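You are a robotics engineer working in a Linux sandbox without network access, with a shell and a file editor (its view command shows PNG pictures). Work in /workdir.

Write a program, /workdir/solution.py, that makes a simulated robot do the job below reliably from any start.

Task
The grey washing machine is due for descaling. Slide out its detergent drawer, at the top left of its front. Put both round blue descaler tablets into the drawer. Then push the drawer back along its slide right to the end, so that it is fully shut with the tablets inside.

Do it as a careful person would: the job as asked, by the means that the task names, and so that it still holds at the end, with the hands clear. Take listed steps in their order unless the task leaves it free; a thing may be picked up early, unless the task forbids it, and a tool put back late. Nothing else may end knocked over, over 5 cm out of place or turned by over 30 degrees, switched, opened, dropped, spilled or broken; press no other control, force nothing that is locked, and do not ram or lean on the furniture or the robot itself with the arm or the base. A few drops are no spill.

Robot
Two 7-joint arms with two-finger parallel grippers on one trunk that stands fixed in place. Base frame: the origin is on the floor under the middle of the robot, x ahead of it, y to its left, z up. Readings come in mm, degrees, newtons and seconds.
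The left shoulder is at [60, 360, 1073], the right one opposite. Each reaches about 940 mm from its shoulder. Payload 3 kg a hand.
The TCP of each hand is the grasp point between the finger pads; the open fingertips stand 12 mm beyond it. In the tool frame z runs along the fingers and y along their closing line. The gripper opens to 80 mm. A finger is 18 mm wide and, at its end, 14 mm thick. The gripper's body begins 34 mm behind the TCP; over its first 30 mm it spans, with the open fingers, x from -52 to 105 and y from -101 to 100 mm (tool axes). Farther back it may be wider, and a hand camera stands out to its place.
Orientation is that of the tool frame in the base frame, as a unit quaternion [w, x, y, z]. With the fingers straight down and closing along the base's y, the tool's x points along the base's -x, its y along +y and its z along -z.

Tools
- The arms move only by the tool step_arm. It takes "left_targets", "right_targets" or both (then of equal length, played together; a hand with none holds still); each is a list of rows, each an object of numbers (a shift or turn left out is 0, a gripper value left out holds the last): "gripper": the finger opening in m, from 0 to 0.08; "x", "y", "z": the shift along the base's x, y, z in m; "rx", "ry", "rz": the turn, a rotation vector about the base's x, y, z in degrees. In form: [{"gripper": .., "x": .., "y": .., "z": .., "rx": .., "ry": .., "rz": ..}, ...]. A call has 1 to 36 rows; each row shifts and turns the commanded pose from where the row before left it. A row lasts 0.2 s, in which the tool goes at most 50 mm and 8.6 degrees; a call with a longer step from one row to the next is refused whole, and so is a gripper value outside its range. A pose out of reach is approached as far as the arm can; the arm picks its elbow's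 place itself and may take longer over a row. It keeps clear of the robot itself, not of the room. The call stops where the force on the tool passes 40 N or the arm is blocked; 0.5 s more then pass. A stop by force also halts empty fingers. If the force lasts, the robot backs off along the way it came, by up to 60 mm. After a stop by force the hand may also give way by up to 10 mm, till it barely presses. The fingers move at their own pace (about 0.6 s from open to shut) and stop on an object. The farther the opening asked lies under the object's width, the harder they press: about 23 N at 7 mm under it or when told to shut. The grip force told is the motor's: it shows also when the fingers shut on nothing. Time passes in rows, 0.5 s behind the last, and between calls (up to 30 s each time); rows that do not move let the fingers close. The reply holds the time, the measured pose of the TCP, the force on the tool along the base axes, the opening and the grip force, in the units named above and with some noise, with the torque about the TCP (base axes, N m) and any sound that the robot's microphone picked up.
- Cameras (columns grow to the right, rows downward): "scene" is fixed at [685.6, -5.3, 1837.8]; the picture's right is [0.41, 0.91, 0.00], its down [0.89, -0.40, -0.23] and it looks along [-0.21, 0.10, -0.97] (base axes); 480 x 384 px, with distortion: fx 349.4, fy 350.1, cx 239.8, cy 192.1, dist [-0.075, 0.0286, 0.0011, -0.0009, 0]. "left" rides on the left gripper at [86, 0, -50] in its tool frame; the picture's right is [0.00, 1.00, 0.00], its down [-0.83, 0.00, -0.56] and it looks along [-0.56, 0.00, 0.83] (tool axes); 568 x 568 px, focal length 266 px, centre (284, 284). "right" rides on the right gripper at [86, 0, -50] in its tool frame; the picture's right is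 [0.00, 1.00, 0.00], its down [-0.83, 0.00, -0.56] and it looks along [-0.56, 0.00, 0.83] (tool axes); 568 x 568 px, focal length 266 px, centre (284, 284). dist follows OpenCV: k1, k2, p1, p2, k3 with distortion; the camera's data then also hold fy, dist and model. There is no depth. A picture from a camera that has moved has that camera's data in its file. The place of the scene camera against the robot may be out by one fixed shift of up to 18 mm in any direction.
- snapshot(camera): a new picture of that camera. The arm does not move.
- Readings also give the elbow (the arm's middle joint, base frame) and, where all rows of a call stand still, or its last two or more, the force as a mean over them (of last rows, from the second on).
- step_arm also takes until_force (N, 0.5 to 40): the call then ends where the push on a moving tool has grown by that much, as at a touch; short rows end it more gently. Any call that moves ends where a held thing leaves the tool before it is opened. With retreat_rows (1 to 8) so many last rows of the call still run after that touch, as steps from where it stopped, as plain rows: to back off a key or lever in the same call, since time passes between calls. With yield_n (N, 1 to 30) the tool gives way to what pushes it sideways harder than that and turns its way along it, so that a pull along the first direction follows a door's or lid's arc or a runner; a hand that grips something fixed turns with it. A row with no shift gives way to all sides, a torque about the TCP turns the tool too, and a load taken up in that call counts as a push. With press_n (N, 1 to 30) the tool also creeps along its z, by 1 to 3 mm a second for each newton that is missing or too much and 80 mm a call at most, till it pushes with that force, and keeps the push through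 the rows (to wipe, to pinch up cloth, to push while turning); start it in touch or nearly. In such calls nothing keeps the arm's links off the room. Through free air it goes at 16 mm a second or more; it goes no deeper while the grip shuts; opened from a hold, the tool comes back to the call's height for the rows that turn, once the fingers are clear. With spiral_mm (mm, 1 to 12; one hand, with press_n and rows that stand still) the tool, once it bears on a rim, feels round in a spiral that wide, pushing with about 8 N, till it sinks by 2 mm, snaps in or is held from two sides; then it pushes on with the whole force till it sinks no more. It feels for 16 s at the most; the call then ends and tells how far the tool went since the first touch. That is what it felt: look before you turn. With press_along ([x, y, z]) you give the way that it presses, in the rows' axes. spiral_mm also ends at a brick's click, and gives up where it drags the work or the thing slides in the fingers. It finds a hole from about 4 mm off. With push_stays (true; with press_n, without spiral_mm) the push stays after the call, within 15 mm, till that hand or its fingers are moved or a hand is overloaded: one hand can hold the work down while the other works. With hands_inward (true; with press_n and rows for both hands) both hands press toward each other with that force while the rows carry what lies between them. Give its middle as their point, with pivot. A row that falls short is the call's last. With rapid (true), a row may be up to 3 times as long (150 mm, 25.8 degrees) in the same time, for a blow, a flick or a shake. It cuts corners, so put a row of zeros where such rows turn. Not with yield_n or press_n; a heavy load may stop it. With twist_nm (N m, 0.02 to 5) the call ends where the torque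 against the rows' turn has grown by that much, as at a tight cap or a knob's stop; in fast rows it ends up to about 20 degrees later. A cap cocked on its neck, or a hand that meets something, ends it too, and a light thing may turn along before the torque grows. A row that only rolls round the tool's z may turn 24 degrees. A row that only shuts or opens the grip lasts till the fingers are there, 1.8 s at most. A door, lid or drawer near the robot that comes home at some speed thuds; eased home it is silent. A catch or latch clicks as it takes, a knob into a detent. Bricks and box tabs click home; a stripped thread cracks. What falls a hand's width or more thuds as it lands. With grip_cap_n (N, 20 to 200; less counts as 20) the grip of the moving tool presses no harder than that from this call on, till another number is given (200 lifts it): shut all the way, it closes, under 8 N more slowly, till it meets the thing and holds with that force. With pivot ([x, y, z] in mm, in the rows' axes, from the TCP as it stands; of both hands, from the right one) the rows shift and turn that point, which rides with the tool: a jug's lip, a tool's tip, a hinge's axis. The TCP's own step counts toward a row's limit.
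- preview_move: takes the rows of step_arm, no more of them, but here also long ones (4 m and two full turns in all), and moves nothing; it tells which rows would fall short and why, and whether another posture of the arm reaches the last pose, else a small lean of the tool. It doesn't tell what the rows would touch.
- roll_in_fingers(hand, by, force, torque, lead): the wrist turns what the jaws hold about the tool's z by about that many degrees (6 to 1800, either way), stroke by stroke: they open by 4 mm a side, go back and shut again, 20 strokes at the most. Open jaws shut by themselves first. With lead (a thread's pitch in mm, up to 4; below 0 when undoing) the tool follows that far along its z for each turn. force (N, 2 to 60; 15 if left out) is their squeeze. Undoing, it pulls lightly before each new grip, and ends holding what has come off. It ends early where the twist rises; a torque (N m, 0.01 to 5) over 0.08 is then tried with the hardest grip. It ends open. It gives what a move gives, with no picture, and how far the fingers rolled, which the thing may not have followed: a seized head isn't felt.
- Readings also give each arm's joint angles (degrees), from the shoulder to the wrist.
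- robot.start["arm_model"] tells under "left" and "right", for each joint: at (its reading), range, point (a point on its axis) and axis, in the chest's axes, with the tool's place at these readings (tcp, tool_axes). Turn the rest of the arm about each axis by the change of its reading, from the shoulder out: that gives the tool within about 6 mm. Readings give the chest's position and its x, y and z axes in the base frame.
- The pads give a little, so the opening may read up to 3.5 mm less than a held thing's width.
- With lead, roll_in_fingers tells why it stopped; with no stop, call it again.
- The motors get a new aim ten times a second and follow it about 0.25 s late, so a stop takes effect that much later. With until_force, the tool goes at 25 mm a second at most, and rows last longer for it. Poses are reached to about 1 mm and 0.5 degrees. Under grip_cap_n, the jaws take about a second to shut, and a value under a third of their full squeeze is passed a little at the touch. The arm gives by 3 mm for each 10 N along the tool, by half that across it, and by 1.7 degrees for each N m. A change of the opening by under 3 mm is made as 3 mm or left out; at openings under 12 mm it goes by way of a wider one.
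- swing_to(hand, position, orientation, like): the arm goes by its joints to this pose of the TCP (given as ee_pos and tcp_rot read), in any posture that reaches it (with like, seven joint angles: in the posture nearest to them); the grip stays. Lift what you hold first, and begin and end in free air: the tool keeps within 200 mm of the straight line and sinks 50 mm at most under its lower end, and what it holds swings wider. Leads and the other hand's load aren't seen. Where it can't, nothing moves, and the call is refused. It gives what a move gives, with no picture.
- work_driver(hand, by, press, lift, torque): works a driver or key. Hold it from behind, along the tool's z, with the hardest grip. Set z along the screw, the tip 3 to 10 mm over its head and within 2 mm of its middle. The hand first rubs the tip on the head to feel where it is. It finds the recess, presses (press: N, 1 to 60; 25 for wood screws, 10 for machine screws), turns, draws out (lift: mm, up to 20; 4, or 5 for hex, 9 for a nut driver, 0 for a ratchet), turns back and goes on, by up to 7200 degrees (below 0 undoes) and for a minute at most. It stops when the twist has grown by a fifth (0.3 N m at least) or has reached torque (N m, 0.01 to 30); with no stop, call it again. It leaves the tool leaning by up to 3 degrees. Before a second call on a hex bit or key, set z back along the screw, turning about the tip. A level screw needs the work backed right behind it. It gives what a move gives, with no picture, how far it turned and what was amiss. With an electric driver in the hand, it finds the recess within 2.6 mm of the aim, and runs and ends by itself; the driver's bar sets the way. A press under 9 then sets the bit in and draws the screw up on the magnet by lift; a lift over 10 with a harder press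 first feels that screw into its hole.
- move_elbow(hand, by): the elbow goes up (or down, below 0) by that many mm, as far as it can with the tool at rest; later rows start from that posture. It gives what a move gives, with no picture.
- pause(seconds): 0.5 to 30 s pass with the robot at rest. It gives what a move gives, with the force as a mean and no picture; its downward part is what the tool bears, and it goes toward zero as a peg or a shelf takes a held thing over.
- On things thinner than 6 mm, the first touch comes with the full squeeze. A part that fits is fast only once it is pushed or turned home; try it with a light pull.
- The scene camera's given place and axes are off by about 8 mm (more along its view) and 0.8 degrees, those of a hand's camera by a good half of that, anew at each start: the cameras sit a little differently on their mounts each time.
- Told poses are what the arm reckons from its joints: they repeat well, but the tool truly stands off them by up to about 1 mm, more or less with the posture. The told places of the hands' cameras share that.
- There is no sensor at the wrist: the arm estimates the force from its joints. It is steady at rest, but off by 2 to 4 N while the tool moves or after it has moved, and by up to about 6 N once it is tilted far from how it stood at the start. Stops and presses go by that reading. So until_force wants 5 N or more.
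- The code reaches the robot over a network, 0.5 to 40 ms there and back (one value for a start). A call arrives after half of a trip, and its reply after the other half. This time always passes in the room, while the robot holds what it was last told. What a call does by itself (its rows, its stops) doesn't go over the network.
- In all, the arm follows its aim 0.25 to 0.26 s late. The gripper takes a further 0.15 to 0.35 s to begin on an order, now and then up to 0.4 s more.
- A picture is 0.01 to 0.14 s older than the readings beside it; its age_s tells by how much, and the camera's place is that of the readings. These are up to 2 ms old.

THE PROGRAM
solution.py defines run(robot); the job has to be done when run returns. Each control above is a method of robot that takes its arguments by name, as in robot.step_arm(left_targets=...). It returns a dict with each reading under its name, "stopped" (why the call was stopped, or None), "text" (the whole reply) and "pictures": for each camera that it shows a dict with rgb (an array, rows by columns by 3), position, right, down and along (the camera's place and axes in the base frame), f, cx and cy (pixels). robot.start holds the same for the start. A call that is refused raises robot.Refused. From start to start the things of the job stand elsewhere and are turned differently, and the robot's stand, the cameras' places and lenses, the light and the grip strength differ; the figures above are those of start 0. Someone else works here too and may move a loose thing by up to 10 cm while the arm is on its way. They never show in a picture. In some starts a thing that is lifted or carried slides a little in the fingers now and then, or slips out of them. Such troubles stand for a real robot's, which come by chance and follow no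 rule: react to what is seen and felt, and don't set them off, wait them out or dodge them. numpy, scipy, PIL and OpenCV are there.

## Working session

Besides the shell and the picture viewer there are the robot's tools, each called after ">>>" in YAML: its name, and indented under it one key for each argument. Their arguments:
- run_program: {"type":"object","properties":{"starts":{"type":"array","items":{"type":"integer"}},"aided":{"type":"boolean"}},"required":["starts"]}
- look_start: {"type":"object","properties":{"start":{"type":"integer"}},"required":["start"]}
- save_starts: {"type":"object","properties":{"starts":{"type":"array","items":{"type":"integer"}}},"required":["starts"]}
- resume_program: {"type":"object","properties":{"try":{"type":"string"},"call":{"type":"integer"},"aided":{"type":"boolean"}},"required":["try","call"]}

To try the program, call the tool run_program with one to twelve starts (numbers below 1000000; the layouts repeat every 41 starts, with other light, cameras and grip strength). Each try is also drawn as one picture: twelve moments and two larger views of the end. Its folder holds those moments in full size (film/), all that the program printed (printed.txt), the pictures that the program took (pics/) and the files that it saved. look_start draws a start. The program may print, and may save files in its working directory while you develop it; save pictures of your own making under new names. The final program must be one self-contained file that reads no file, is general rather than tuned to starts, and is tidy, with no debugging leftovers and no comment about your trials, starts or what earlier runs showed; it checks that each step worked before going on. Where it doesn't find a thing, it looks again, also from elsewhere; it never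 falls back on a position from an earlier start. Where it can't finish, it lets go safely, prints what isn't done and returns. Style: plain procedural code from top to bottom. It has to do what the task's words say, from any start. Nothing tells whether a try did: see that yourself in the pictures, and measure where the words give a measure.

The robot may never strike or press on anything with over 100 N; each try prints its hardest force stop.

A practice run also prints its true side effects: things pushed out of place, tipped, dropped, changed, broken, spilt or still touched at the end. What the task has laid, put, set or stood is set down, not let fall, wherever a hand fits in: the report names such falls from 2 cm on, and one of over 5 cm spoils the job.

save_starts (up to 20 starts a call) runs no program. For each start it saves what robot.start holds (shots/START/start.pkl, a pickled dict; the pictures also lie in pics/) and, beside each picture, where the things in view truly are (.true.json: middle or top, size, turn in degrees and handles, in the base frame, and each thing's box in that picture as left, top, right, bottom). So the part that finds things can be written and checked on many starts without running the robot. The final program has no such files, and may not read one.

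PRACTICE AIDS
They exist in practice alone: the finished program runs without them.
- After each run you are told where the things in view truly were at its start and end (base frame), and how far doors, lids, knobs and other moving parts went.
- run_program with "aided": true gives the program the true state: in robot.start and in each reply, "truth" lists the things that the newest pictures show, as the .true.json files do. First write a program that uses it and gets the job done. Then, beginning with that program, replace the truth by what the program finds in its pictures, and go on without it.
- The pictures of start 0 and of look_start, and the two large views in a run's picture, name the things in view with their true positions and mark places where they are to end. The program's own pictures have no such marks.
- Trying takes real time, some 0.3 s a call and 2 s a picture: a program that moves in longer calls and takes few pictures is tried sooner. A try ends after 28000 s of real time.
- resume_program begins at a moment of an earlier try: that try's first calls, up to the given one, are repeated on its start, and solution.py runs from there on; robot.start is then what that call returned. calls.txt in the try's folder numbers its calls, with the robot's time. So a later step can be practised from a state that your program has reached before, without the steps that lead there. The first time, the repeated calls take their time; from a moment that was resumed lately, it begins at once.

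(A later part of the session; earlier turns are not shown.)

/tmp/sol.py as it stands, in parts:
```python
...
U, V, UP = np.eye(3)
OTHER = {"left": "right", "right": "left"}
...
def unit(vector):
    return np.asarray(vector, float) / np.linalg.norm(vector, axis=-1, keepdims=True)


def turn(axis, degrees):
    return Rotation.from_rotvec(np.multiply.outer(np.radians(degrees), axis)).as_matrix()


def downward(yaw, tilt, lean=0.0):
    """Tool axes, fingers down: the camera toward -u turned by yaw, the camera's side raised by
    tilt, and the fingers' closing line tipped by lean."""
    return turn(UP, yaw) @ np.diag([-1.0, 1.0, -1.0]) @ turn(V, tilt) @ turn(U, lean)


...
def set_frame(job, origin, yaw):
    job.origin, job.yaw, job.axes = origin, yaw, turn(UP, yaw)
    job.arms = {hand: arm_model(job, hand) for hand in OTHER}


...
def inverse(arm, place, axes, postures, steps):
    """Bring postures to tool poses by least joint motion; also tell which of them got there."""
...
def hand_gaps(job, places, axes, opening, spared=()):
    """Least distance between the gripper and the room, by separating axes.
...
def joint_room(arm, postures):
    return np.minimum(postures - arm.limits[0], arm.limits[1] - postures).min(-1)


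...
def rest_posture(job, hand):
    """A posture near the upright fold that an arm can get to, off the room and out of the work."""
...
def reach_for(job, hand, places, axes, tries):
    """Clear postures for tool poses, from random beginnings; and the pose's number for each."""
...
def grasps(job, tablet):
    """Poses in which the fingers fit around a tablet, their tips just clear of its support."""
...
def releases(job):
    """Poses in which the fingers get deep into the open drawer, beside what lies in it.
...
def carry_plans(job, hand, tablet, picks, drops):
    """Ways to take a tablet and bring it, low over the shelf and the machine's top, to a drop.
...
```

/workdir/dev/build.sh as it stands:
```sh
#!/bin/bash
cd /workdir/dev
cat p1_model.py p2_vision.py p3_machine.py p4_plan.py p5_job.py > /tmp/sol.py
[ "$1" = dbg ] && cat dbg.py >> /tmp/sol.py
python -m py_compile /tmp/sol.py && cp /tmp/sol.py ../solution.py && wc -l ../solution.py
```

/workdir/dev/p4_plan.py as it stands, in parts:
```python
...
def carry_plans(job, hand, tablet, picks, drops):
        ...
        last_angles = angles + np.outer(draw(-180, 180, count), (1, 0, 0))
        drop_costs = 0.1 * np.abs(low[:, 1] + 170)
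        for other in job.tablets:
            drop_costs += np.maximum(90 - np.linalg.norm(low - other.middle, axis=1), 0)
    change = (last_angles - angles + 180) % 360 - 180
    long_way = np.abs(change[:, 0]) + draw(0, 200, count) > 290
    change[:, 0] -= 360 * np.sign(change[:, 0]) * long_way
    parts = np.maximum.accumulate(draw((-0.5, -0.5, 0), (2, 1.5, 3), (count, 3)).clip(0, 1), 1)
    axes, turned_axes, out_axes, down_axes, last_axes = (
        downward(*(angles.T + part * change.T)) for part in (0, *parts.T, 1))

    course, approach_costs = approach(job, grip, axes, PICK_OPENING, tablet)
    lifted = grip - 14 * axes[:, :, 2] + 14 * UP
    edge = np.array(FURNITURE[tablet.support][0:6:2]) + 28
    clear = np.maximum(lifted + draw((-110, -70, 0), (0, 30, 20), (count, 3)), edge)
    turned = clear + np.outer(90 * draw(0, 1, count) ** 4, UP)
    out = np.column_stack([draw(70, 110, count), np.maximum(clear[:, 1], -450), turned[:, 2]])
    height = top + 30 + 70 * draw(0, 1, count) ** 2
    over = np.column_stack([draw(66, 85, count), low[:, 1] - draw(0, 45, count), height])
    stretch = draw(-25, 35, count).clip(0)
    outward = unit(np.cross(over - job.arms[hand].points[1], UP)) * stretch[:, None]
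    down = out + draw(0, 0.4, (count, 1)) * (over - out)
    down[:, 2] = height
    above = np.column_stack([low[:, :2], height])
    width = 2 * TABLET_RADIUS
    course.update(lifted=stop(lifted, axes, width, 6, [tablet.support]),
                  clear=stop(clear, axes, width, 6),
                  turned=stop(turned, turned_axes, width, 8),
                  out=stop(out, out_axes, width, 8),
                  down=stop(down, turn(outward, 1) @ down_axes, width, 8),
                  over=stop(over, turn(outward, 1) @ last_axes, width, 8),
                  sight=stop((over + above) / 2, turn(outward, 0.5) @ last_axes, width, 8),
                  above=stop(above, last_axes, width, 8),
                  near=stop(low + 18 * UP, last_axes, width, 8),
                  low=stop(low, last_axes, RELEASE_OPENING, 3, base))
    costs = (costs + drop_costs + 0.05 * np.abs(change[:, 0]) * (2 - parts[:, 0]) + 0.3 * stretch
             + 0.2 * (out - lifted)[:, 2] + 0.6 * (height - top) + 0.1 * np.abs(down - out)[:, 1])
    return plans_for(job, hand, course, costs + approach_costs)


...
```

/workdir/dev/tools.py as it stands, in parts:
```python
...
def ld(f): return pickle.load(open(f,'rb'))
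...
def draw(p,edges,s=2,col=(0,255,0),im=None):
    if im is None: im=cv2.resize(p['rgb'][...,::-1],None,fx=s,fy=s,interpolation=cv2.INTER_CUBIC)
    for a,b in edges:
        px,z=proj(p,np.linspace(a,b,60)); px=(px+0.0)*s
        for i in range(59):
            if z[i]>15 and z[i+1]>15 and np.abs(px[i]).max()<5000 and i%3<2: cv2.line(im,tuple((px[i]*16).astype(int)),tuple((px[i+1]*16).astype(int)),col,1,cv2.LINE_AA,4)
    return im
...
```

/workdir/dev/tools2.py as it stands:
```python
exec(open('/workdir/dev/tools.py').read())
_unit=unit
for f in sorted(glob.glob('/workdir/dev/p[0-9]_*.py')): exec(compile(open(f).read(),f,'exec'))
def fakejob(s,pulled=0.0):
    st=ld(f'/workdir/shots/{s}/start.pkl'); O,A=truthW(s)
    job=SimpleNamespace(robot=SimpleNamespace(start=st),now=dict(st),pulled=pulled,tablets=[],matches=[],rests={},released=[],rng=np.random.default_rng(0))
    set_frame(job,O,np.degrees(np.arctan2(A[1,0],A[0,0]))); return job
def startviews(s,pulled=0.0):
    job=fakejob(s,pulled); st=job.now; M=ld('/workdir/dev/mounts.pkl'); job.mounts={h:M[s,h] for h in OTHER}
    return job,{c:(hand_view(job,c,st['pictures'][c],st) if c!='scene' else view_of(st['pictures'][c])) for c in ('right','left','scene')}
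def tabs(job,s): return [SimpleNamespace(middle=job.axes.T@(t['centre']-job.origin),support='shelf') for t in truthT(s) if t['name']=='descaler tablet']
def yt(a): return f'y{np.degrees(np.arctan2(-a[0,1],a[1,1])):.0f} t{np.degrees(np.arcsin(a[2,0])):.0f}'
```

```bash
cd /workdir; cut -c1-140 runs/030_start225/trace.txt | grep -v 'swing\|route' | sed -n '/^94 /,/^206 /p' | grep -v 'entry\| clear\| turned\| out \| down \|take_up'
```

```text
94 step_ r low [  76.2 -231.4  880.6] F[1.5 2.  1.6] g30.2/38 arm77 j26  
95 step_ r  [  75.4 -231.9  878.9] F[0.9 0.9 1.2] g40.3/0 arm76 j26  
96 step_ r above [  75.5 -231.9  904. ] F[ 2.2  2.5 -0.7] g40.0/0 arm87 j27  
97 step_ r sight [  74.2 -232.4  906.3] F[ 2.5  3.  -1.6] g40.0/0 arm90 j27  
  [note_tablets 0.1s] frame [917.5 188.8] -45.37 machine[  75.3 -231.3]0.91
  [carry_plans 7.7s] left none
  [carry_plans 0.4s] right none
  [drag_plans 2.5s] left 8 cost 23 y-87 t8 l0 > y-87 t8 l0 [  29.2 -232.2  921.2]
  [drag_plans 2.5s] right 8 cost 10 y-17 t-0 l0 > y-17 t-0 l0 [  71.4 -276.3  920.1]
99 step_ r  [  73.4 -232.4  905.9] F[ 2.5  3.2 -1.6] g80.1/0 arm90 j27  
103 step_ r hover [  67.9 -278.7  927.8] F[-0.6  0.6  0.2] g80.1/0 arm88 j28  
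  [note_tablets 0.0s] frame [917. 189.] -45.31 machine[  77.9 -228.9]0.95
105 step_ r touch [  69.8 -275.8  889.6] F[0.1 0.3 3. ] g79.8/0 arm61 j28  
106 step_ r drawn [  73.2 -274.1  889.2] F[-0.5 -0.4  5. ] g79.8/0 arm59 j28  
107 step_ r  [  74.3 -274.9  914.7] F[ 0.6  3.  -2. ] g80.1/0 arm74 j29  
  [note_tablets 0.1s] frame [917. 189.] -45.31 machine[  82.7 -227.2]0.93
  [carry_plans 7.0s] left 2 cost 324 y-4 t-30 l0 > y4 t-4 l12 [-56.7 -12.9 778. ]
  [carry_plans 0.4s] right none
113 step_ l  [-598.7 -271.5 1106.2] F[-1.7  0.8  1.9] g50.4/0 arm122 j27  
118 step_ l hover [  50.1 -223.8  991.8] F[-0.1  1.6  0.5] g50.4/0 arm180 j47  
  [note_tablets 0.1s] frame [917.5 188.8] -45.38 machine[  84.  -227.5]0.93
120 step_ l touch [  82.4 -228.   882.4] F[-0.9  0.8  1.7] g50.4/0 arm86 j33  
121 step_ l  [  82.4 -228.3  882.1] F[-0.8  0.5  1.6] g30.2/39 arm86 j33  
122 step_ l lifted [  75.8 -226.6  907. ] F[-0.1  1.9  0.2] g30.2/39 arm112 j37  
  [seat_of 0.7s] 393.8
128 step_ l over [ 66.5 -52.1 946.9] F[-2.3  0.3 -0.4] g30.2/39 arm132 j18  
  [seat_of 0.6s] 391.3
130 step_ l  [ 66.7 -51.4 892.4] F[-2.7  2.4 -0.9] g30.2/39 arm84 j14 stopped in row 14 (left hand): the force on the tool changed by as muc
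131 step_ l  [ 66.9 -51.3 894.1] F[-1.4  4.2  1.8] g39.8/0 arm85 j14  
132 step_ l  [ 66.8 -53.3 944. ] F[-2.1  1.5 -1.6] g40.0/0 arm130 j18  
  [note_tablets 0.1s] frame [918.  188.6] -45.45 machine[ 68.6 -45. ]0.89
  [carry_plans 4.3s] left none
  [carry_plans 0.0s] right none
  [drag_plans 2.0s] left 8 cost 39 y-161 t41 l0 > y-161 t41 l0 [  89.4 -133.5  923. ]
  [drag_plans 1.0s] right none
134 step_ l  [ 66.5 -53.5 944.5] F[-2.   1.5 -1.3] g80.1/0 arm130 j18  
144 step_ l hover [ 71.  -90.6 927.6] F[-2.4  2.3  0.6] g80.1/0 arm124 j28  
  [note_tablets 0.1s] frame [917.9 188.7] -45.43 machine[ 68.  -42.5]0.92
146 step_ l touch [ 78.6 -84.7 894.5] F[-3.9  0.2  6.9] g79.8/0 arm88 j20  
147 step_ l drawn [  88.  -127.6  894.4] F[-2.5  5.1 11.3] g80.1/0 arm85 j27  
148 step_ l  [  87.9 -131.5  916.2] F[-1.4  2.6  0.3] g80.1/0 arm108 j29  
  [note_tablets 0.1s] frame [914.9 189.6] -45.06 
  [look_plans 0.1s] left 8 cost 15 y-161 t27 l0 > y-161 t27 l0 [-111.9  -17.4  892.3]
  [look_plans 0.1s] right 8 cost 26 y83 t-28 l0 > y83 t-28 l0 [ -79.1 -144.6  999.3]
  [note_tablets 0.0s] frame [914.8 189.6] -45.05 tray[-43.1 -11.6]0.58
  [look_plans 0.1s] left 8 cost 12 y-178 t31 l0 > y-178 t31 l0 [ 120.3 -442.8 1076.4]
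  [look_plans 0.1s] right 8 cost 16 y35 t-22 l0 > y35 t-22 l0 [ 170.7 -467.4 1105.3]
  [note_tablets 0.0s] frame [914.5 189.7] -45.02 tray[-49.9   3.6]0.77
  [look_plans 0.2s] left 8 cost 12 y-162 t17 l0 > y-162 t17 l0 [  45.9 -357.4  998.1]
  [look_plans 0.2s] right 8 cost 17 y58 t-26 l0 > y58 t-26 l0 [  79.3 -373.  1018.3]
  [note_tablets 0.1s] frame [914.5 189.7] -45.02 tray[-49.9   3.6]0.77
  [look_plans 0.1s] left 8 cost 14 y-172 t25 l0 > y-172 t25 l0 [ 17.8 -92.3 988.5]
  [look_plans 0.1s] right 8 cost 25 y68 t-26 l0 > y68 t-26 l0 [  42.6 -220.  1122.2]
  [note_tablets 0.1s] frame [914.5 189.7] -45.02 machine[ 81.3 -87.7]0.95 tray[-46.9  -6.4]0.75
  [carry_plans 5.2s] left none
  [carry_plans 0.0s] right none
  [drag_plans 2.3s] left 8 cost 28 y-121 t45 l0 > y-121 t45 l0 [  34.6 -102.6  922.8]
  [drag_plans 1.7s] right none
161 step_ l hover [ 34.6 -77.  918.4] F[-3.7  1.5 -1.5] g80.1/0 arm108 j35  
  [note_tablets 0.1s] frame [914.6 189.7] -45.02 machine[ 82.2 -87.8]0.89 tray[-48.7  -6.7]0.55
163 step_ l touch [ 43.3 -67.8 894.1] F[-5.9  1.2  4.2] g79.8/0 arm83 j29  
164 step_ l drawn [ 35.8 -99.6 894.2] F[-2.4  5.4  8.3] g79.8/0 arm84 j37  
165 step_ l  [  34.8 -102.5  916. ] F[-2.6  1.2 -2.6] g80.1/0 arm105 j38  
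  [note_tablets 0.1s] frame [914.6 189.7] -45.02 tray[-48.9  -4.9]0.56
  [look_plans 0.1s] left 8 cost 13 y-144 t40 l0 > y-144 t40 l0 [ 108.4 -513.8 1071.2]
  [look_plans 0.1s] right 8 cost 17 y43 t-7 l0 > y43 t-7 l0 [ 202.  -447.4 1098.9]
  [note_tablets 0.1s] frame [914.6 189.7] -45.02 tray[-48.9  -4.9]0.56
  [look_plans 0.1s] left 8 cost 12 y-122 t25 l0 > y-122 t25 l0 [  64.  -397.9 1010.1]
  [look_plans 0.1s] right 8 cost 17 y74 t-3 l0 > y74 t-3 l0 [  92.6 -365.2 1024.4]
  [note_tablets 0.1s] frame [914.6 189.7] -45.02 tray[-46.7  -0.8]0.72
  [look_plans 0.1s] left 8 cost 13 y-123 t38 l0 > y-123 t38 l0 [  56.2 -147.   986.6]
  [look_plans 0.1s] right 8 cost 25 y-130 t37 l0 > y-130 t37 l0 [  47.  -143.8  997.6]
  [note_tablets 0.1s] frame [914.6 189.7] -45.03 machine[  74.5 -122. ]0.97 tray[-46.6  -7.2]0.77
  [carry_plans 5.3s] left none
  [carry_plans 0.4s] right none
  [drag_plans 2.5s] left 8 cost 21 y-14 t-28 l0 > y-14 t-28 l0 [  62.4 -162.6  922.8]
  [drag_plans 2.0s] right 8 cost 43 y-149 t48 l0 > y-149 t48 l0 [  91.5 -175.2  922.7]
176 step_ l hover [  25.9 -108.9  953.9] F[-1.9  0.8 -0.4] g80.1/0 arm143 j26  
  [note_tablets 0.1s] frame [914.6 189.7] -45.03 machine[  75.5 -122.3]0.95 tray[-46.3  -8.2]0.71
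178 step_ l touch [  30.  -102.4  894. ] F[-4.  -0.6  4.3] g79.8/0 arm100 j24  
179 step_ l drawn [  32.7 -100.8  894. ] F[-6.1 -1.   9.2] g79.8/0 arm99 j22  
180 step_ l  [  32.5 -100.4  915.6] F[-1.4  2.3 -1.8] g80.1/0 arm116 j21  
  [note_tablets 0.1s] frame [914.6 189.7] -45.03 tray[-46.9  -7.6]0.76
  [look_plans 0.2s] left 8 cost 15 y-164 t35 l0 > y-164 t35 l0 [ 133.5 -461.6 1114.7]
  [look_plans 0.2s] right 8 cost 16 y36 t-21 l0 > y36 t-21 l0 [ 186.8 -456.9 1115. ]
  [note_tablets 0.1s] frame [914.6 189.7] -45.03 machine[  78.6 -123.3]0.91 tray[-46.3  -6.8]0.65
  [carry_plans 5.9s] left 2 cost 277 y16 t-29 l0 > y-3 t-6 l-0 [-73.3 -15.2 777. ]
  [carry_plans 0.4s] right none
185 step_ l  [ 133.3 -461.1 1114. ] F[-1.7  1.4 -0.8] g50.1/0 arm165 j28  
191 step_ l hover [  66.9 -126.4  954.2] F[-1.5  1.9 -0.2] g50.1/0 arm142 j29  
  [note_tablets 0.1s] frame [914.6 189.7] -45.03 machine[  80.2 -119.4]0.92 tray[-46.3  -6.8]0.65
193 step_ l touch [  79.  -119.7  882. ] F[-2.8  2.   1.2] g50.1/0 arm87 j18  
194 step_ l  [  79.5 -119.9  882.1] F[-2.7  1.8  3.8] g30.2/40 arm88 j16  
195 step_ l lifted [  71.9 -121.3  906.7] F[-0.6  0.9  0.2] g30.2/39 arm113 j24  
  [seat_of 0.7s] 392.3
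201 step_ l over [ 76.8 -49.3 948.2] F[-4.   1.7 -0.2] g30.2/39 arm135 j11  
  [seat_of 0.7s] 391.7
203 step_ l above [-73.5 -16.1 949. ] F[-0.6  0.4  0.9] g30.2/39 arm113 j23  
204 step_ l near [-72.8 -14.2 795.2] F[-1.8  1.8  1.1] g30.2/38 arm47 j21  
205 step_ l low [-73.4 -15.3 775.3] F[-1.3  1.9 -0.7] g30.2/38 arm28 j19  
206 step_ l  [-73.4 -15.3 774.9] F[-1.3  2.  -1.1] g40.0/0 arm28 j19  
```

```bash
cd /workdir; export OMP_NUM_THREADS=1; cat dev/t33.py | head -40; cat > dev/t40.py <<'E'
exec(open('dev/tools2.py').read())
import sys,time
np.set_printoptions(precision=1,suppress=True,linewidth=220)
L=ld('runs/030_start225/log.pkl'); r=L[97]
job=fakejob(20); job.now={**job.now,**r}; set_frame(job,np.array([917.5,188.8,0]),-45.37); job.pulled=r['pulled']; print(job.pulled, fakejob(20).origin)
job.rests={h:rest_posture(job,h) for h in OTHER}
job.released=[np.array([-48.8,-9,782.])]
tab=SimpleNamespace(middle=np.array([75.3,-231.3,871.5]),support='machine',fit=.9)
_re=rehearse
def rehearse(job,hand,course,which,postures):
    names=list(course); out=[]
    for k in range(1,len(names)+1):
        c=_re(job,hand,{n:course[n] for n in names[:k]},which[:300],postures[:300]); out.append(f'{names[k-1]}:{np.isfinite(c).sum()}')
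    print(len(which),' '.join(out))
    return _re(job,hand,course,which,postures)
for seed in range(3):
    job.rng=np.random.default_rng(seed)
    rel=releases(job); w,_=reach_for(job,'left',rel[0],downward(*rel[1].T),2000); print('releases',len(rel[0]),'reachable draws',len(w), 'z',np.percentile(rel[0][w,2],[0,25,50,100]), 'u',np.percentile(rel[0][w,0],[0,25,50,100]),'angles',np.percentile(rel[1][w],[0,50,100],axis=0).T.tolist())
    p=carry_plans(job,'left',tab,grasps(job,tab),rel); print([round(x.cost) for x in p])
E
python dev/t40.py
```

```text
import sys; argv=sys.argv[1:]
__name__='x'; exec(open('dev/t28.py').read())
for n in range(int(argv[0]),int(argv[1]),int(argv[2])):
    s=n%41; job=fakejob(s,158); job.rests={h:rest_posture(job,h) for h in OTHER}; job.rng=np.random.default_rng(n)
    job.tablets=tabs(job,s); t0=time.time()
    print(n,job.origin[:2],round(job.yaw),chain(job),f'{time.time()-t0:.0f}s',flush=True)
160.5762937605148 [914. 190.   0.]
releases 1036 reachable draws 1105 z [772. 776. 781. 784.] u [-82.1 -69.9 -65.2 -46.2] angles [[-11.829278942934994, 0.6043563685805502, 15.820342333421415], [-13.24145385510835, -7.719067554524773, 2.773303123239991], [-13.711202507988439, -2.792955118205713, 5.918419597780392]]
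1246 entry:300 hover:295 touch:285 lifted:285 clear:284 turned:144 out:33 down:13 over:0 sight:0 above:0 near:0 low:0
[]
releases 1108 reachable draws 1078 z [774. 780. 781. 784.] u [-78.7 -71.5 -65.3 -51.3] angles [[-23.2993898132125, 0.15493453806381297, 11.23060837738889], [-13.632919283078254, -8.401187839737197, 3.4029797645849804], [-13.819567004480646, -3.107387775242664, 4.712648444467227]]
1252 entry:300 hover:295 touch:286 lifted:286 clear:284 turned:201 out:42 down:22 over:0 sight:0 above:0 near:0 low:0
[319]
releases 1073 reachable draws 1035 z [772. 779. 782. 784.] u [-79.6 -69.3 -61.  -49. ] angles [[-13.00862507495838, 1.5501729825742707, 15.568879693422652], [-13.511843484930125, -9.89235400668013, 3.793716345694115], [-13.855500336659752, -2.6113538416470847, 3.647609634211914]]
1271 entry:300 hover:288 touch:280 lifted:280 clear:280 turned:158 out:35 down:11 over:1 sight:1 above:1 near:1 low:1
[335]
```

```bash
cd /workdir; export OMP_NUM_THREADS=1; cp dev/p4_plan.py /tmp/p4_before.py; python - <<'E'
def sub(path, old, new):
    s=open(path).read(); assert s.count(old)==1,(path,old,s.count(old)); open(path,'w').write(s.replace(old,new))
p='dev/p4_plan.py'
sub(p,'''    axes, turned_axes, out_axes, down_axes, last_axes = (
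        downward(*(angles.T + part * change.T)) for part in (0, *parts.T, 1))
''','''    axes, last_axes = downward(*angles.T), downward(*last_angles.T)
''')
sub(p,'''    stretch = draw(-25, 35, count).clip(0)
    outward = unit(np.cross(over - job.arms[hand].points[1], UP)) * stretch[:, None]
''','''    stretch = draw(-30, 40, count).clip(0)
    outward = unit(np.cross(over - job.arms[hand].points[1], UP))
    turned_axes, out_axes, down_axes, over_axes = (
        turn(outward * (part * stretch)[:, None], 1) @ downward(*(angles.T + part * change.T))
        for part in (*parts.T, 1))
    sight_axes = turn(outward * stretch[:, None], 0.5) @ last_axes
''')
sub(p,'turn(outward, 1) @ down_axes','down_axes')
sub(p,'turn(outward, 1) @ last_axes','over_axes')
sub(p,'turn(outward, 0.5) @ last_axes','sight_axes')
E
python dev/t40.py | grep -v releases
```

```text
160.5762937605148 [914. 190.   0.]
1246 entry:300 hover:295 touch:285 lifted:285 clear:284 turned:216 out:122 down:78 over:1 sight:1 above:1 near:0 low:0
[255, 306]
1252 entry:300 hover:295 touch:286 lifted:286 clear:284 turned:239 out:139 down:95 over:3 sight:3 above:3 near:3 low:3
[227, 258, 280, 282, 290, 291, 297, 303]
1271 entry:300 hover:288 touch:280 lifted:280 clear:280 turned:218 out:139 down:83 over:4 sight:4 above:4 near:3 low:3
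[223, 234, 245, 252, 267, 295, 297, 315]
```

```bash
cd /workdir; export OMP_NUM_THREADS=1; cat > dev/t41.py <<'E'
exec(open('dev/t40.py').read().split('_re=rehearse')[0])
_re=rehearse
def rehearse(job,hand,course,which,postures):
    names=list(course); k=names.index('over')
    a=np.isfinite(_re(job,hand,{n:course[n] for n in names[:k]},which,postures)); b=np.isfinite(_re(job,hand,{n:course[n] for n in names[:k+1]},which,postures))
    o=course['over']; sh=job.arms[hand].points[1]
    P,A=o.places[which],o.axes[which]; tilt=np.degrees(np.arccos(-A[:,2,2])); d=np.linalg.norm(P-215*A[:,:,2]-sh,axis=1)
    hg=hand_gaps(job,P,A,32); w,_=None,None
    q,reached=inverse(job.arms[hand],P,A,postures,40); jr=joint_room(job.arms[hand],q)
    print(a.sum(),b.sum())
    for lo,hi in ((0,15),(15,25),(25,32),(32,40),(40,60)):
        m=a&(tilt>=lo)&(tilt<hi)
        if m.any(): print(lo,hi,m.sum(),b[m].sum(),'dist',np.percentile(d[m],[0,50,100]),'handgap>8',(hg[m]>8).mean().round(2),'reached',reached[m].mean().round(2),'jroom',(jr[m]>9).mean().round(2), 'z',np.percentile(P[m,2],[0,50,100]))
    print('ok',np.c_[P[b],tilt[b],d[b]][:12])
    return _re(job,hand,course,which,postures)
rel=releases(job); carry_plans(job,'left',tab,grasps(job,tab),rel)
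E
python dev/t41.py
```

```text
160.5762937605148 [914. 190.   0.]
359 12
0 15 33 0 dist [868.3 893.4 915.8] handgap>8 1.0 reached 0.0 jroom 0.0 z [895.3 910.  962. ]
15 25 74 0 dist [818.6 850.5 878.2] handgap>8 1.0 reached 0.0 jroom 0.3 z [895.  908.8 962.2]
25 32 81 0 dist [794.9 827.9 852.7] handgap>8 0.96 reached 0.0 jroom 0.32 z [895.  916.9 961.2]
32 40 80 0 dist [778.  805.4 832.8] handgap>8 0.99 reached 0.04 jroom 0.45 z [895.  916.5 963.7]
40 60 91 12 dist [757.7 782.4 809.4] handgap>8 1.0 reached 0.22 jroom 0.26 z [896.4 921.1 964.1]
ok [[ 75.7 -47.5 896.4  47.2 757.7]
 [ 76.4 -58.7 927.1  46.8 760.8]
 [ 66.1 -36.6 959.5  42.6 769.1]
 [ 69.1 -39.7 900.7  43.7 764.9]
 [ 77.7 -51.5 932.3  40.  776.4]
 [ 74.3 -60.  921.1  40.3 768. ]
 [ 68.4 -47.3 960.3  40.6 774.7]
 [ 75.7 -47.5 896.4  47.2 757.7]
 [ 74.3 -60.  921.1  40.3 768. ]
 [ 66.1 -36.6 959.5  42.6 769.1]
 [ 75.7 -47.5 896.4  47.2 757.7]
 [ 72.  -26.9 964.1  43.7 774. ]]
```

```bash
cd /workdir; export OMP_NUM_THREADS=1; python - <<'E'
def sub(path, old, new):
    s=open(path).read(); assert s.count(old)==1,(path,old,s.count(old)); open(path,'w').write(s.replace(old,new))
p='dev/p4_plan.py'
sub(p,'''    over = np.column_stack([draw(66, 85, count), low[:, 1] - draw(0, 45, count), height])
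    stretch = draw(-30, 40, count).clip(0)
''','''    stretch = draw(-35, 48, count).clip(0)
    aside = draw(0, 45, count) + 0.6 * stretch
    over = np.column_stack([draw(66, 85, count), low[:, 1] - aside, height])
''')
E
python dev/t40.py | grep -v releases; sed -n '/^def carry_plans/,/^def drag_plans/p' dev/p4_plan.py; sed -n '/def chain/,/^if/p' dev/t28.py
```

```text
160.5762937605148 [914. 190.   0.]
1246 entry:300 hover:295 touch:285 lifted:285 clear:284 turned:203 out:120 down:83 over:15 sight:15 above:14 near:7 low:6
[199, 204, 206, 210, 210, 216, 218, 220]
1252 entry:300 hover:295 touch:286 lifted:286 clear:284 turned:239 out:139 down:86 over:17 sight:17 above:17 near:16 low:14
[213, 215, 228, 229, 230, 232, 232, 233]
1271 entry:300 hover:288 touch:280 lifted:280 clear:280 turned:215 out:129 down:89 over:33 sight:33 above:33 near:32 low:29
[203, 203, 206, 209, 211, 214, 216, 216]
def carry_plans(job, hand, tablet, picks, drops):
    """Ways to take a tablet and bring it, low over the shelf and the machine's top, to a drop.

    Without drops it is laid on the machine's top, nearer to the drawer.
    """
    count, draw, top = 3000, job.rng.uniform, FURNITURE["machine"][5]
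    picks = within_reach(job, hand, picks, count)
    if not picks:
        return []
    grip, angles, costs = picks
    if drops:
        drops, base = within_reach(job, hand, drops, count), []
        if not drops:
            return []
        low, last_angles, drop_costs = drops
    else:
        low, base = draw(*OPEN_GROUND["machine"], (count, 3)), ["machine"]
        low[:, 2] = top + TABLET_HEIGHT / 2 + grip[:, 2] - tablet.middle[2]
        last_angles = angles + np.outer(draw(-180, 180, count), (1, 0, 0))
        drop_costs = 0.1 * np.abs(low[:, 1] + 170)
        for other in job.tablets:
            drop_costs += np.maximum(90 - np.linalg.norm(low - other.middle, axis=1), 0)
    change = (last_angles - angles + 180) % 360 - 180
    long_way = np.abs(change[:, 0]) + draw(0, 200, count) > 290
    change[:, 0] -= 360 * np.sign(change[:, 0]) * long_way
    parts = np.maximum.accumulate(draw((-0.5, -0.5, 0), (2, 1.5, 3), (count, 3)).clip(0, 1), 1)
    axes, last_axes = downward(*angles.T), downward(*last_angles.T)

    course, approach_costs = approach(job, grip, axes, PICK_OPENING, tablet)
    lifted = grip - 14 * axes[:, :, 2] + 14 * UP
    edge = np.array(FURNITURE[tablet.support][0:6:2]) + 28
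    clear = np.maximum(lifted + draw((-110, -70, 0), (0, 30, 20), (count, 3)), edge)
    turned = clear + np.outer(90 * draw(0, 1, count) ** 4, UP)
    out = np.column_stack([draw(70, 110, count), np.maximum(clear[:, 1], -450), turned[:, 2]])
    height = top + 30 + 70 * draw(0, 1, count) ** 2
    stretch = draw(-35, 48, count).clip(0)
    aside = draw(0, 45, count) + 0.6 * stretch
    over = np.column_stack([draw(66, 85, count), low[:, 1] - aside, height])
    outward = unit(np.cross(over - job.arms[hand].points[1], UP))
    turned_axes, out_axes, down_axes, over_axes = (
        turn(outward * (part * stretch)[:, None], 1) @ downward(*(angles.T + part * change.T))
        for part in (*parts.T, 1))
    sight_axes = turn(outward * stretch[:, None], 0.5) @ last_axes
    down = out + draw(0, 0.4, (count, 1)) * (over - out)
    down[:, 2] = height
    above = np.column_stack([low[:, :2], height])
    width = 2 * TABLET_RADIUS
    course.update(lifted=stop(lifted, axes, width, 6, [tablet.support]),
                  clear=stop(clear, axes, width, 6),
                  turned=stop(turned, turned_axes, width, 8),
                  out=stop(out, out_axes, width, 8),
                  down=stop(down, down_axes, width, 8),
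                  over=stop(over, over_axes, width, 8),
                  sight=stop((over + above) / 2, sight_axes, width, 8),
                  above=stop(above, last_axes, width, 8),
                  near=stop(low + 18 * UP, last_axes, width, 8),
                  low=stop(low, last_axes, RELEASE_OPENING, 3, base))
    costs = (costs + drop_costs + 0.05 * np.abs(change[:, 0]) * (2 - parts[:, 0]) + 0.3 * stretch
             + 0.2 * (out - lifted)[:, 2] + 0.6 * (height - top) + 0.1 * np.abs(down - out)[:, 1])
    return plans_for(job, hand, course, costs + approach_costs)


def drag_plans(job, hand, tablet):
def chain(job):
    out=''; fails=0
    for _ in range(12):
        loose=[t for t in job.tablets if t.support!='tray']
        if not loose: return out+' OK'
        for t in sorted(loose,key=lambda t:t.middle[0]):
            kind,p=choose(job,t)
            if not kind: out+=f' none{t.middle[:2]}'; fails+=1; continue
            if kind=='drag': t.middle=t.middle+(p.course['drawn'].places-p.course['touch'].places)[p.number]; out+=f' drag{p.hand[0]}{p.cost:.0f}'
            else:
                low=p.course['low'].places[p.number]
                if low[0]<35: t.middle=np.append(low[:2],737.5); t.support='tray'; out+=f' drop{p.hand[0]}{p.cost:.0f}/z{low[2]:.0f}'
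                else: t.middle=np.append(low[:2],871.5); t.support='machine'; out+=f' relay{p.hand[0]}{p.cost:.0f}'
            break
        if fails>5: break
    return out+' FAILED'
if __name__=='__main__':
```

```bash
cd /workdir; export OMP_NUM_THREADS=1 OPENBLAS_NUM_THREADS=1; (python dev/t33.py 0 41 2 > /tmp/c0.txt 2>&1 & python dev/t33.py 1 41 2 > /tmp/c1.txt 2>&1; wait); sort -n /tmp/c0.txt /tmp/c1.txt | cut -c1-130
```

```text
Still running in the background as job /tmp/bash_jobs.1000/4f05e0b1d316 (pid 9728).
```

```bash
cat /tmp/bash_jobs.1000/4f05e0b1d316/stdout
```

```text
0 [512. 380.] 0  dropl143/z766 relayl122 dropl164/z773 OK 68s
1 [701.  48.] -45  dropr130/z768 dropr176/z767 OK 24s
2 [512. 380.] 0  dropl134/z764 relayr168 dropl124/z766 OK 48s
3 [666.  13.] -45  dropr168/z764 relayr130 dropl150/z766 OK 49s
4 [631.  48.] -45  dropl140/z766 relayr138 dropl138/z765 OK 47s
5 [701.  48.] -45  dropr140/z767 dragr23 dropr159/z765 OK 30s
6 [631.  48.] -45  dropl153/z764 relayr164 dropr129/z766 OK 43s
7 [631. -23.] -45  relayl96 dropl110/z769 dropr159/z767 OK 52s
8 [843. 190.] -45  dragr69 dropl172/z765 relayr171 dropl141/z771 OK 24s
9 [666.  83.] -45  dropr120/z765 dropr172/z766 OK 28s
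10 [772. 190.] -45  dropl150/z766 dragr28 dropl167/z766 OK 21s
11 [914. 260.] -45  relayl70 dropl191/z771 relayl79 dropl190/z775 OK 60s
12 [666.  83.] -45  dropr145/z766 relayl113 dropr144/z769 OK 57s
13 [631.  48.] -45  dropl140/z767 dragr30 dropr179/z774 OK 41s
14 [772. 119.] -45  relayr87 dropl105/z764 relayr80 dropl146/z766 OK 87s
15 [666.  13.] -45  dropr174/z771 dropr176/z766 OK 27s
16 [772. 190.] -45  dropl138/z765 dragr26 relayl59 dropl162/z769 OK 53s
17 [666.  13.] -45  dropr135/z765 relayr131 dropl149/z769 OK 48s
18 [631. -23.] -45  dropr136/z764 relayr102 dropr167/z768 OK 45s
19 [701. 119.] -45  dropl139/z765 dropr146/z768 OK 35s
20 [914. 190.] -45  relayr71 dropl190/z773 relayr75 dropl211/z784 OK 51s
21 [914. 260.] -45  relayl61 dropl181/z772 relayr110 dropl217/z782 OK 63s
22 [701.  48.] -45  dropr128/z764 dropr155/z767 OK 31s
23 [772. 190.] -45  dropl126/z765 dropl161/z765 OK 18s
24 [772. 190.] -45  dropl143/z767 relayl86 dropl171/z764 OK 46s
25 [701.  48.] -45  dropr122/z768 dragr28 dropr151/z766 OK 33s
26 [701.  48.] -45  dropr132/z765 dragr93 dropr169/z769 OK 31s
27 [914. 260.] -45  relayr87 dropl165/z774 relayl94 dropl192/z783 OK 58s
28 [666.  13.] -45  dropr129/z766 dropr159/z764 OK 29s
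29 [701. -93.] -45  dropr125/z764 relayr131 dropr167/z768 OK 38s
30 [631.  48.] -45  dropl141/z766 relayl95 dropl137/z767 OK 66s
31 [843. 260.] -45  dropl142/z769 relayl99 dropl136/z768 OK 42s
32 [462. 430.] 0  dropl122/z764 dropl175/z765 OK 28s
33 [843. 190.] -45  relayr71 dropl121/z766 dragr60 relayr65 dropl175/z767 OK 80s
34 [666.  84.] -45  dropl137/z766 dragr32 dropr167/z768 OK 46s
35 [914. 190.] -45  relayr77 dropl185/z774 relayr77 dropl207/z783 OK 67s
36 [595.  13.] -45  dropl129/z766 dragr56 relayl81 dropl143/z774 OK 69s
37 [631.  48.] -45  dropl142/z765 relayl105 dropr131/z764 OK 59s
38 [631.  48.] -45  relayr140 dropr96/z764 relayl129 dropl166/z778 OK 81s
39 [772. 190.] -45  dropl136/z766 dragr39 dropl159/z765 OK 26s
40 [631.  48.] -45  dropl139/z765 relayl132 dropr124/z768 OK 59s
```

```bash
cd /workdir; dev/build.sh; awk 'length>100' solution.py | wc -l; grep -n -i "pickle\|open(\|trace\|truth\|start [0-9]" solution.py; md5sum solution.py; cp solution.py dev/final_candidate_1.py; tail -22 solution.py
```

```text
1309 ../solution.py
0
2b0d0e623a1aab71ed2aa0a9be115f90  solution.py
            return
        for tablet in sorted(loose, key=lambda tablet: tablet.middle[0]):
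            if advance(job, tablet):
                break
    raise Unfinished("a tablet could not be found or reached")


def run(robot):
    job = SimpleNamespace(robot=robot, now=dict(robot.start), rng=np.random.default_rng(0),
                          pulled=0.0, tablets=[], released=[], rests={})
    steps = [("find the washing machine", find_machine), ("slide out the drawer", open_drawer),
             ("put both tablets in", load_tablets), ("shut the drawer", shut_drawer)]
    try:
        while steps:
            steps[0][1](job)
            steps.pop(0)
        print("Both tablets are in the drawer and it is shut.")
    except (Unfinished, robot.Refused) as trouble:
        print(f"Stopped: {trouble}. Not done: {', '.join(name for name, _ in steps)}.")
    for hand in job.rests:
        set_down(job, hand)
        park(job, hand)
```

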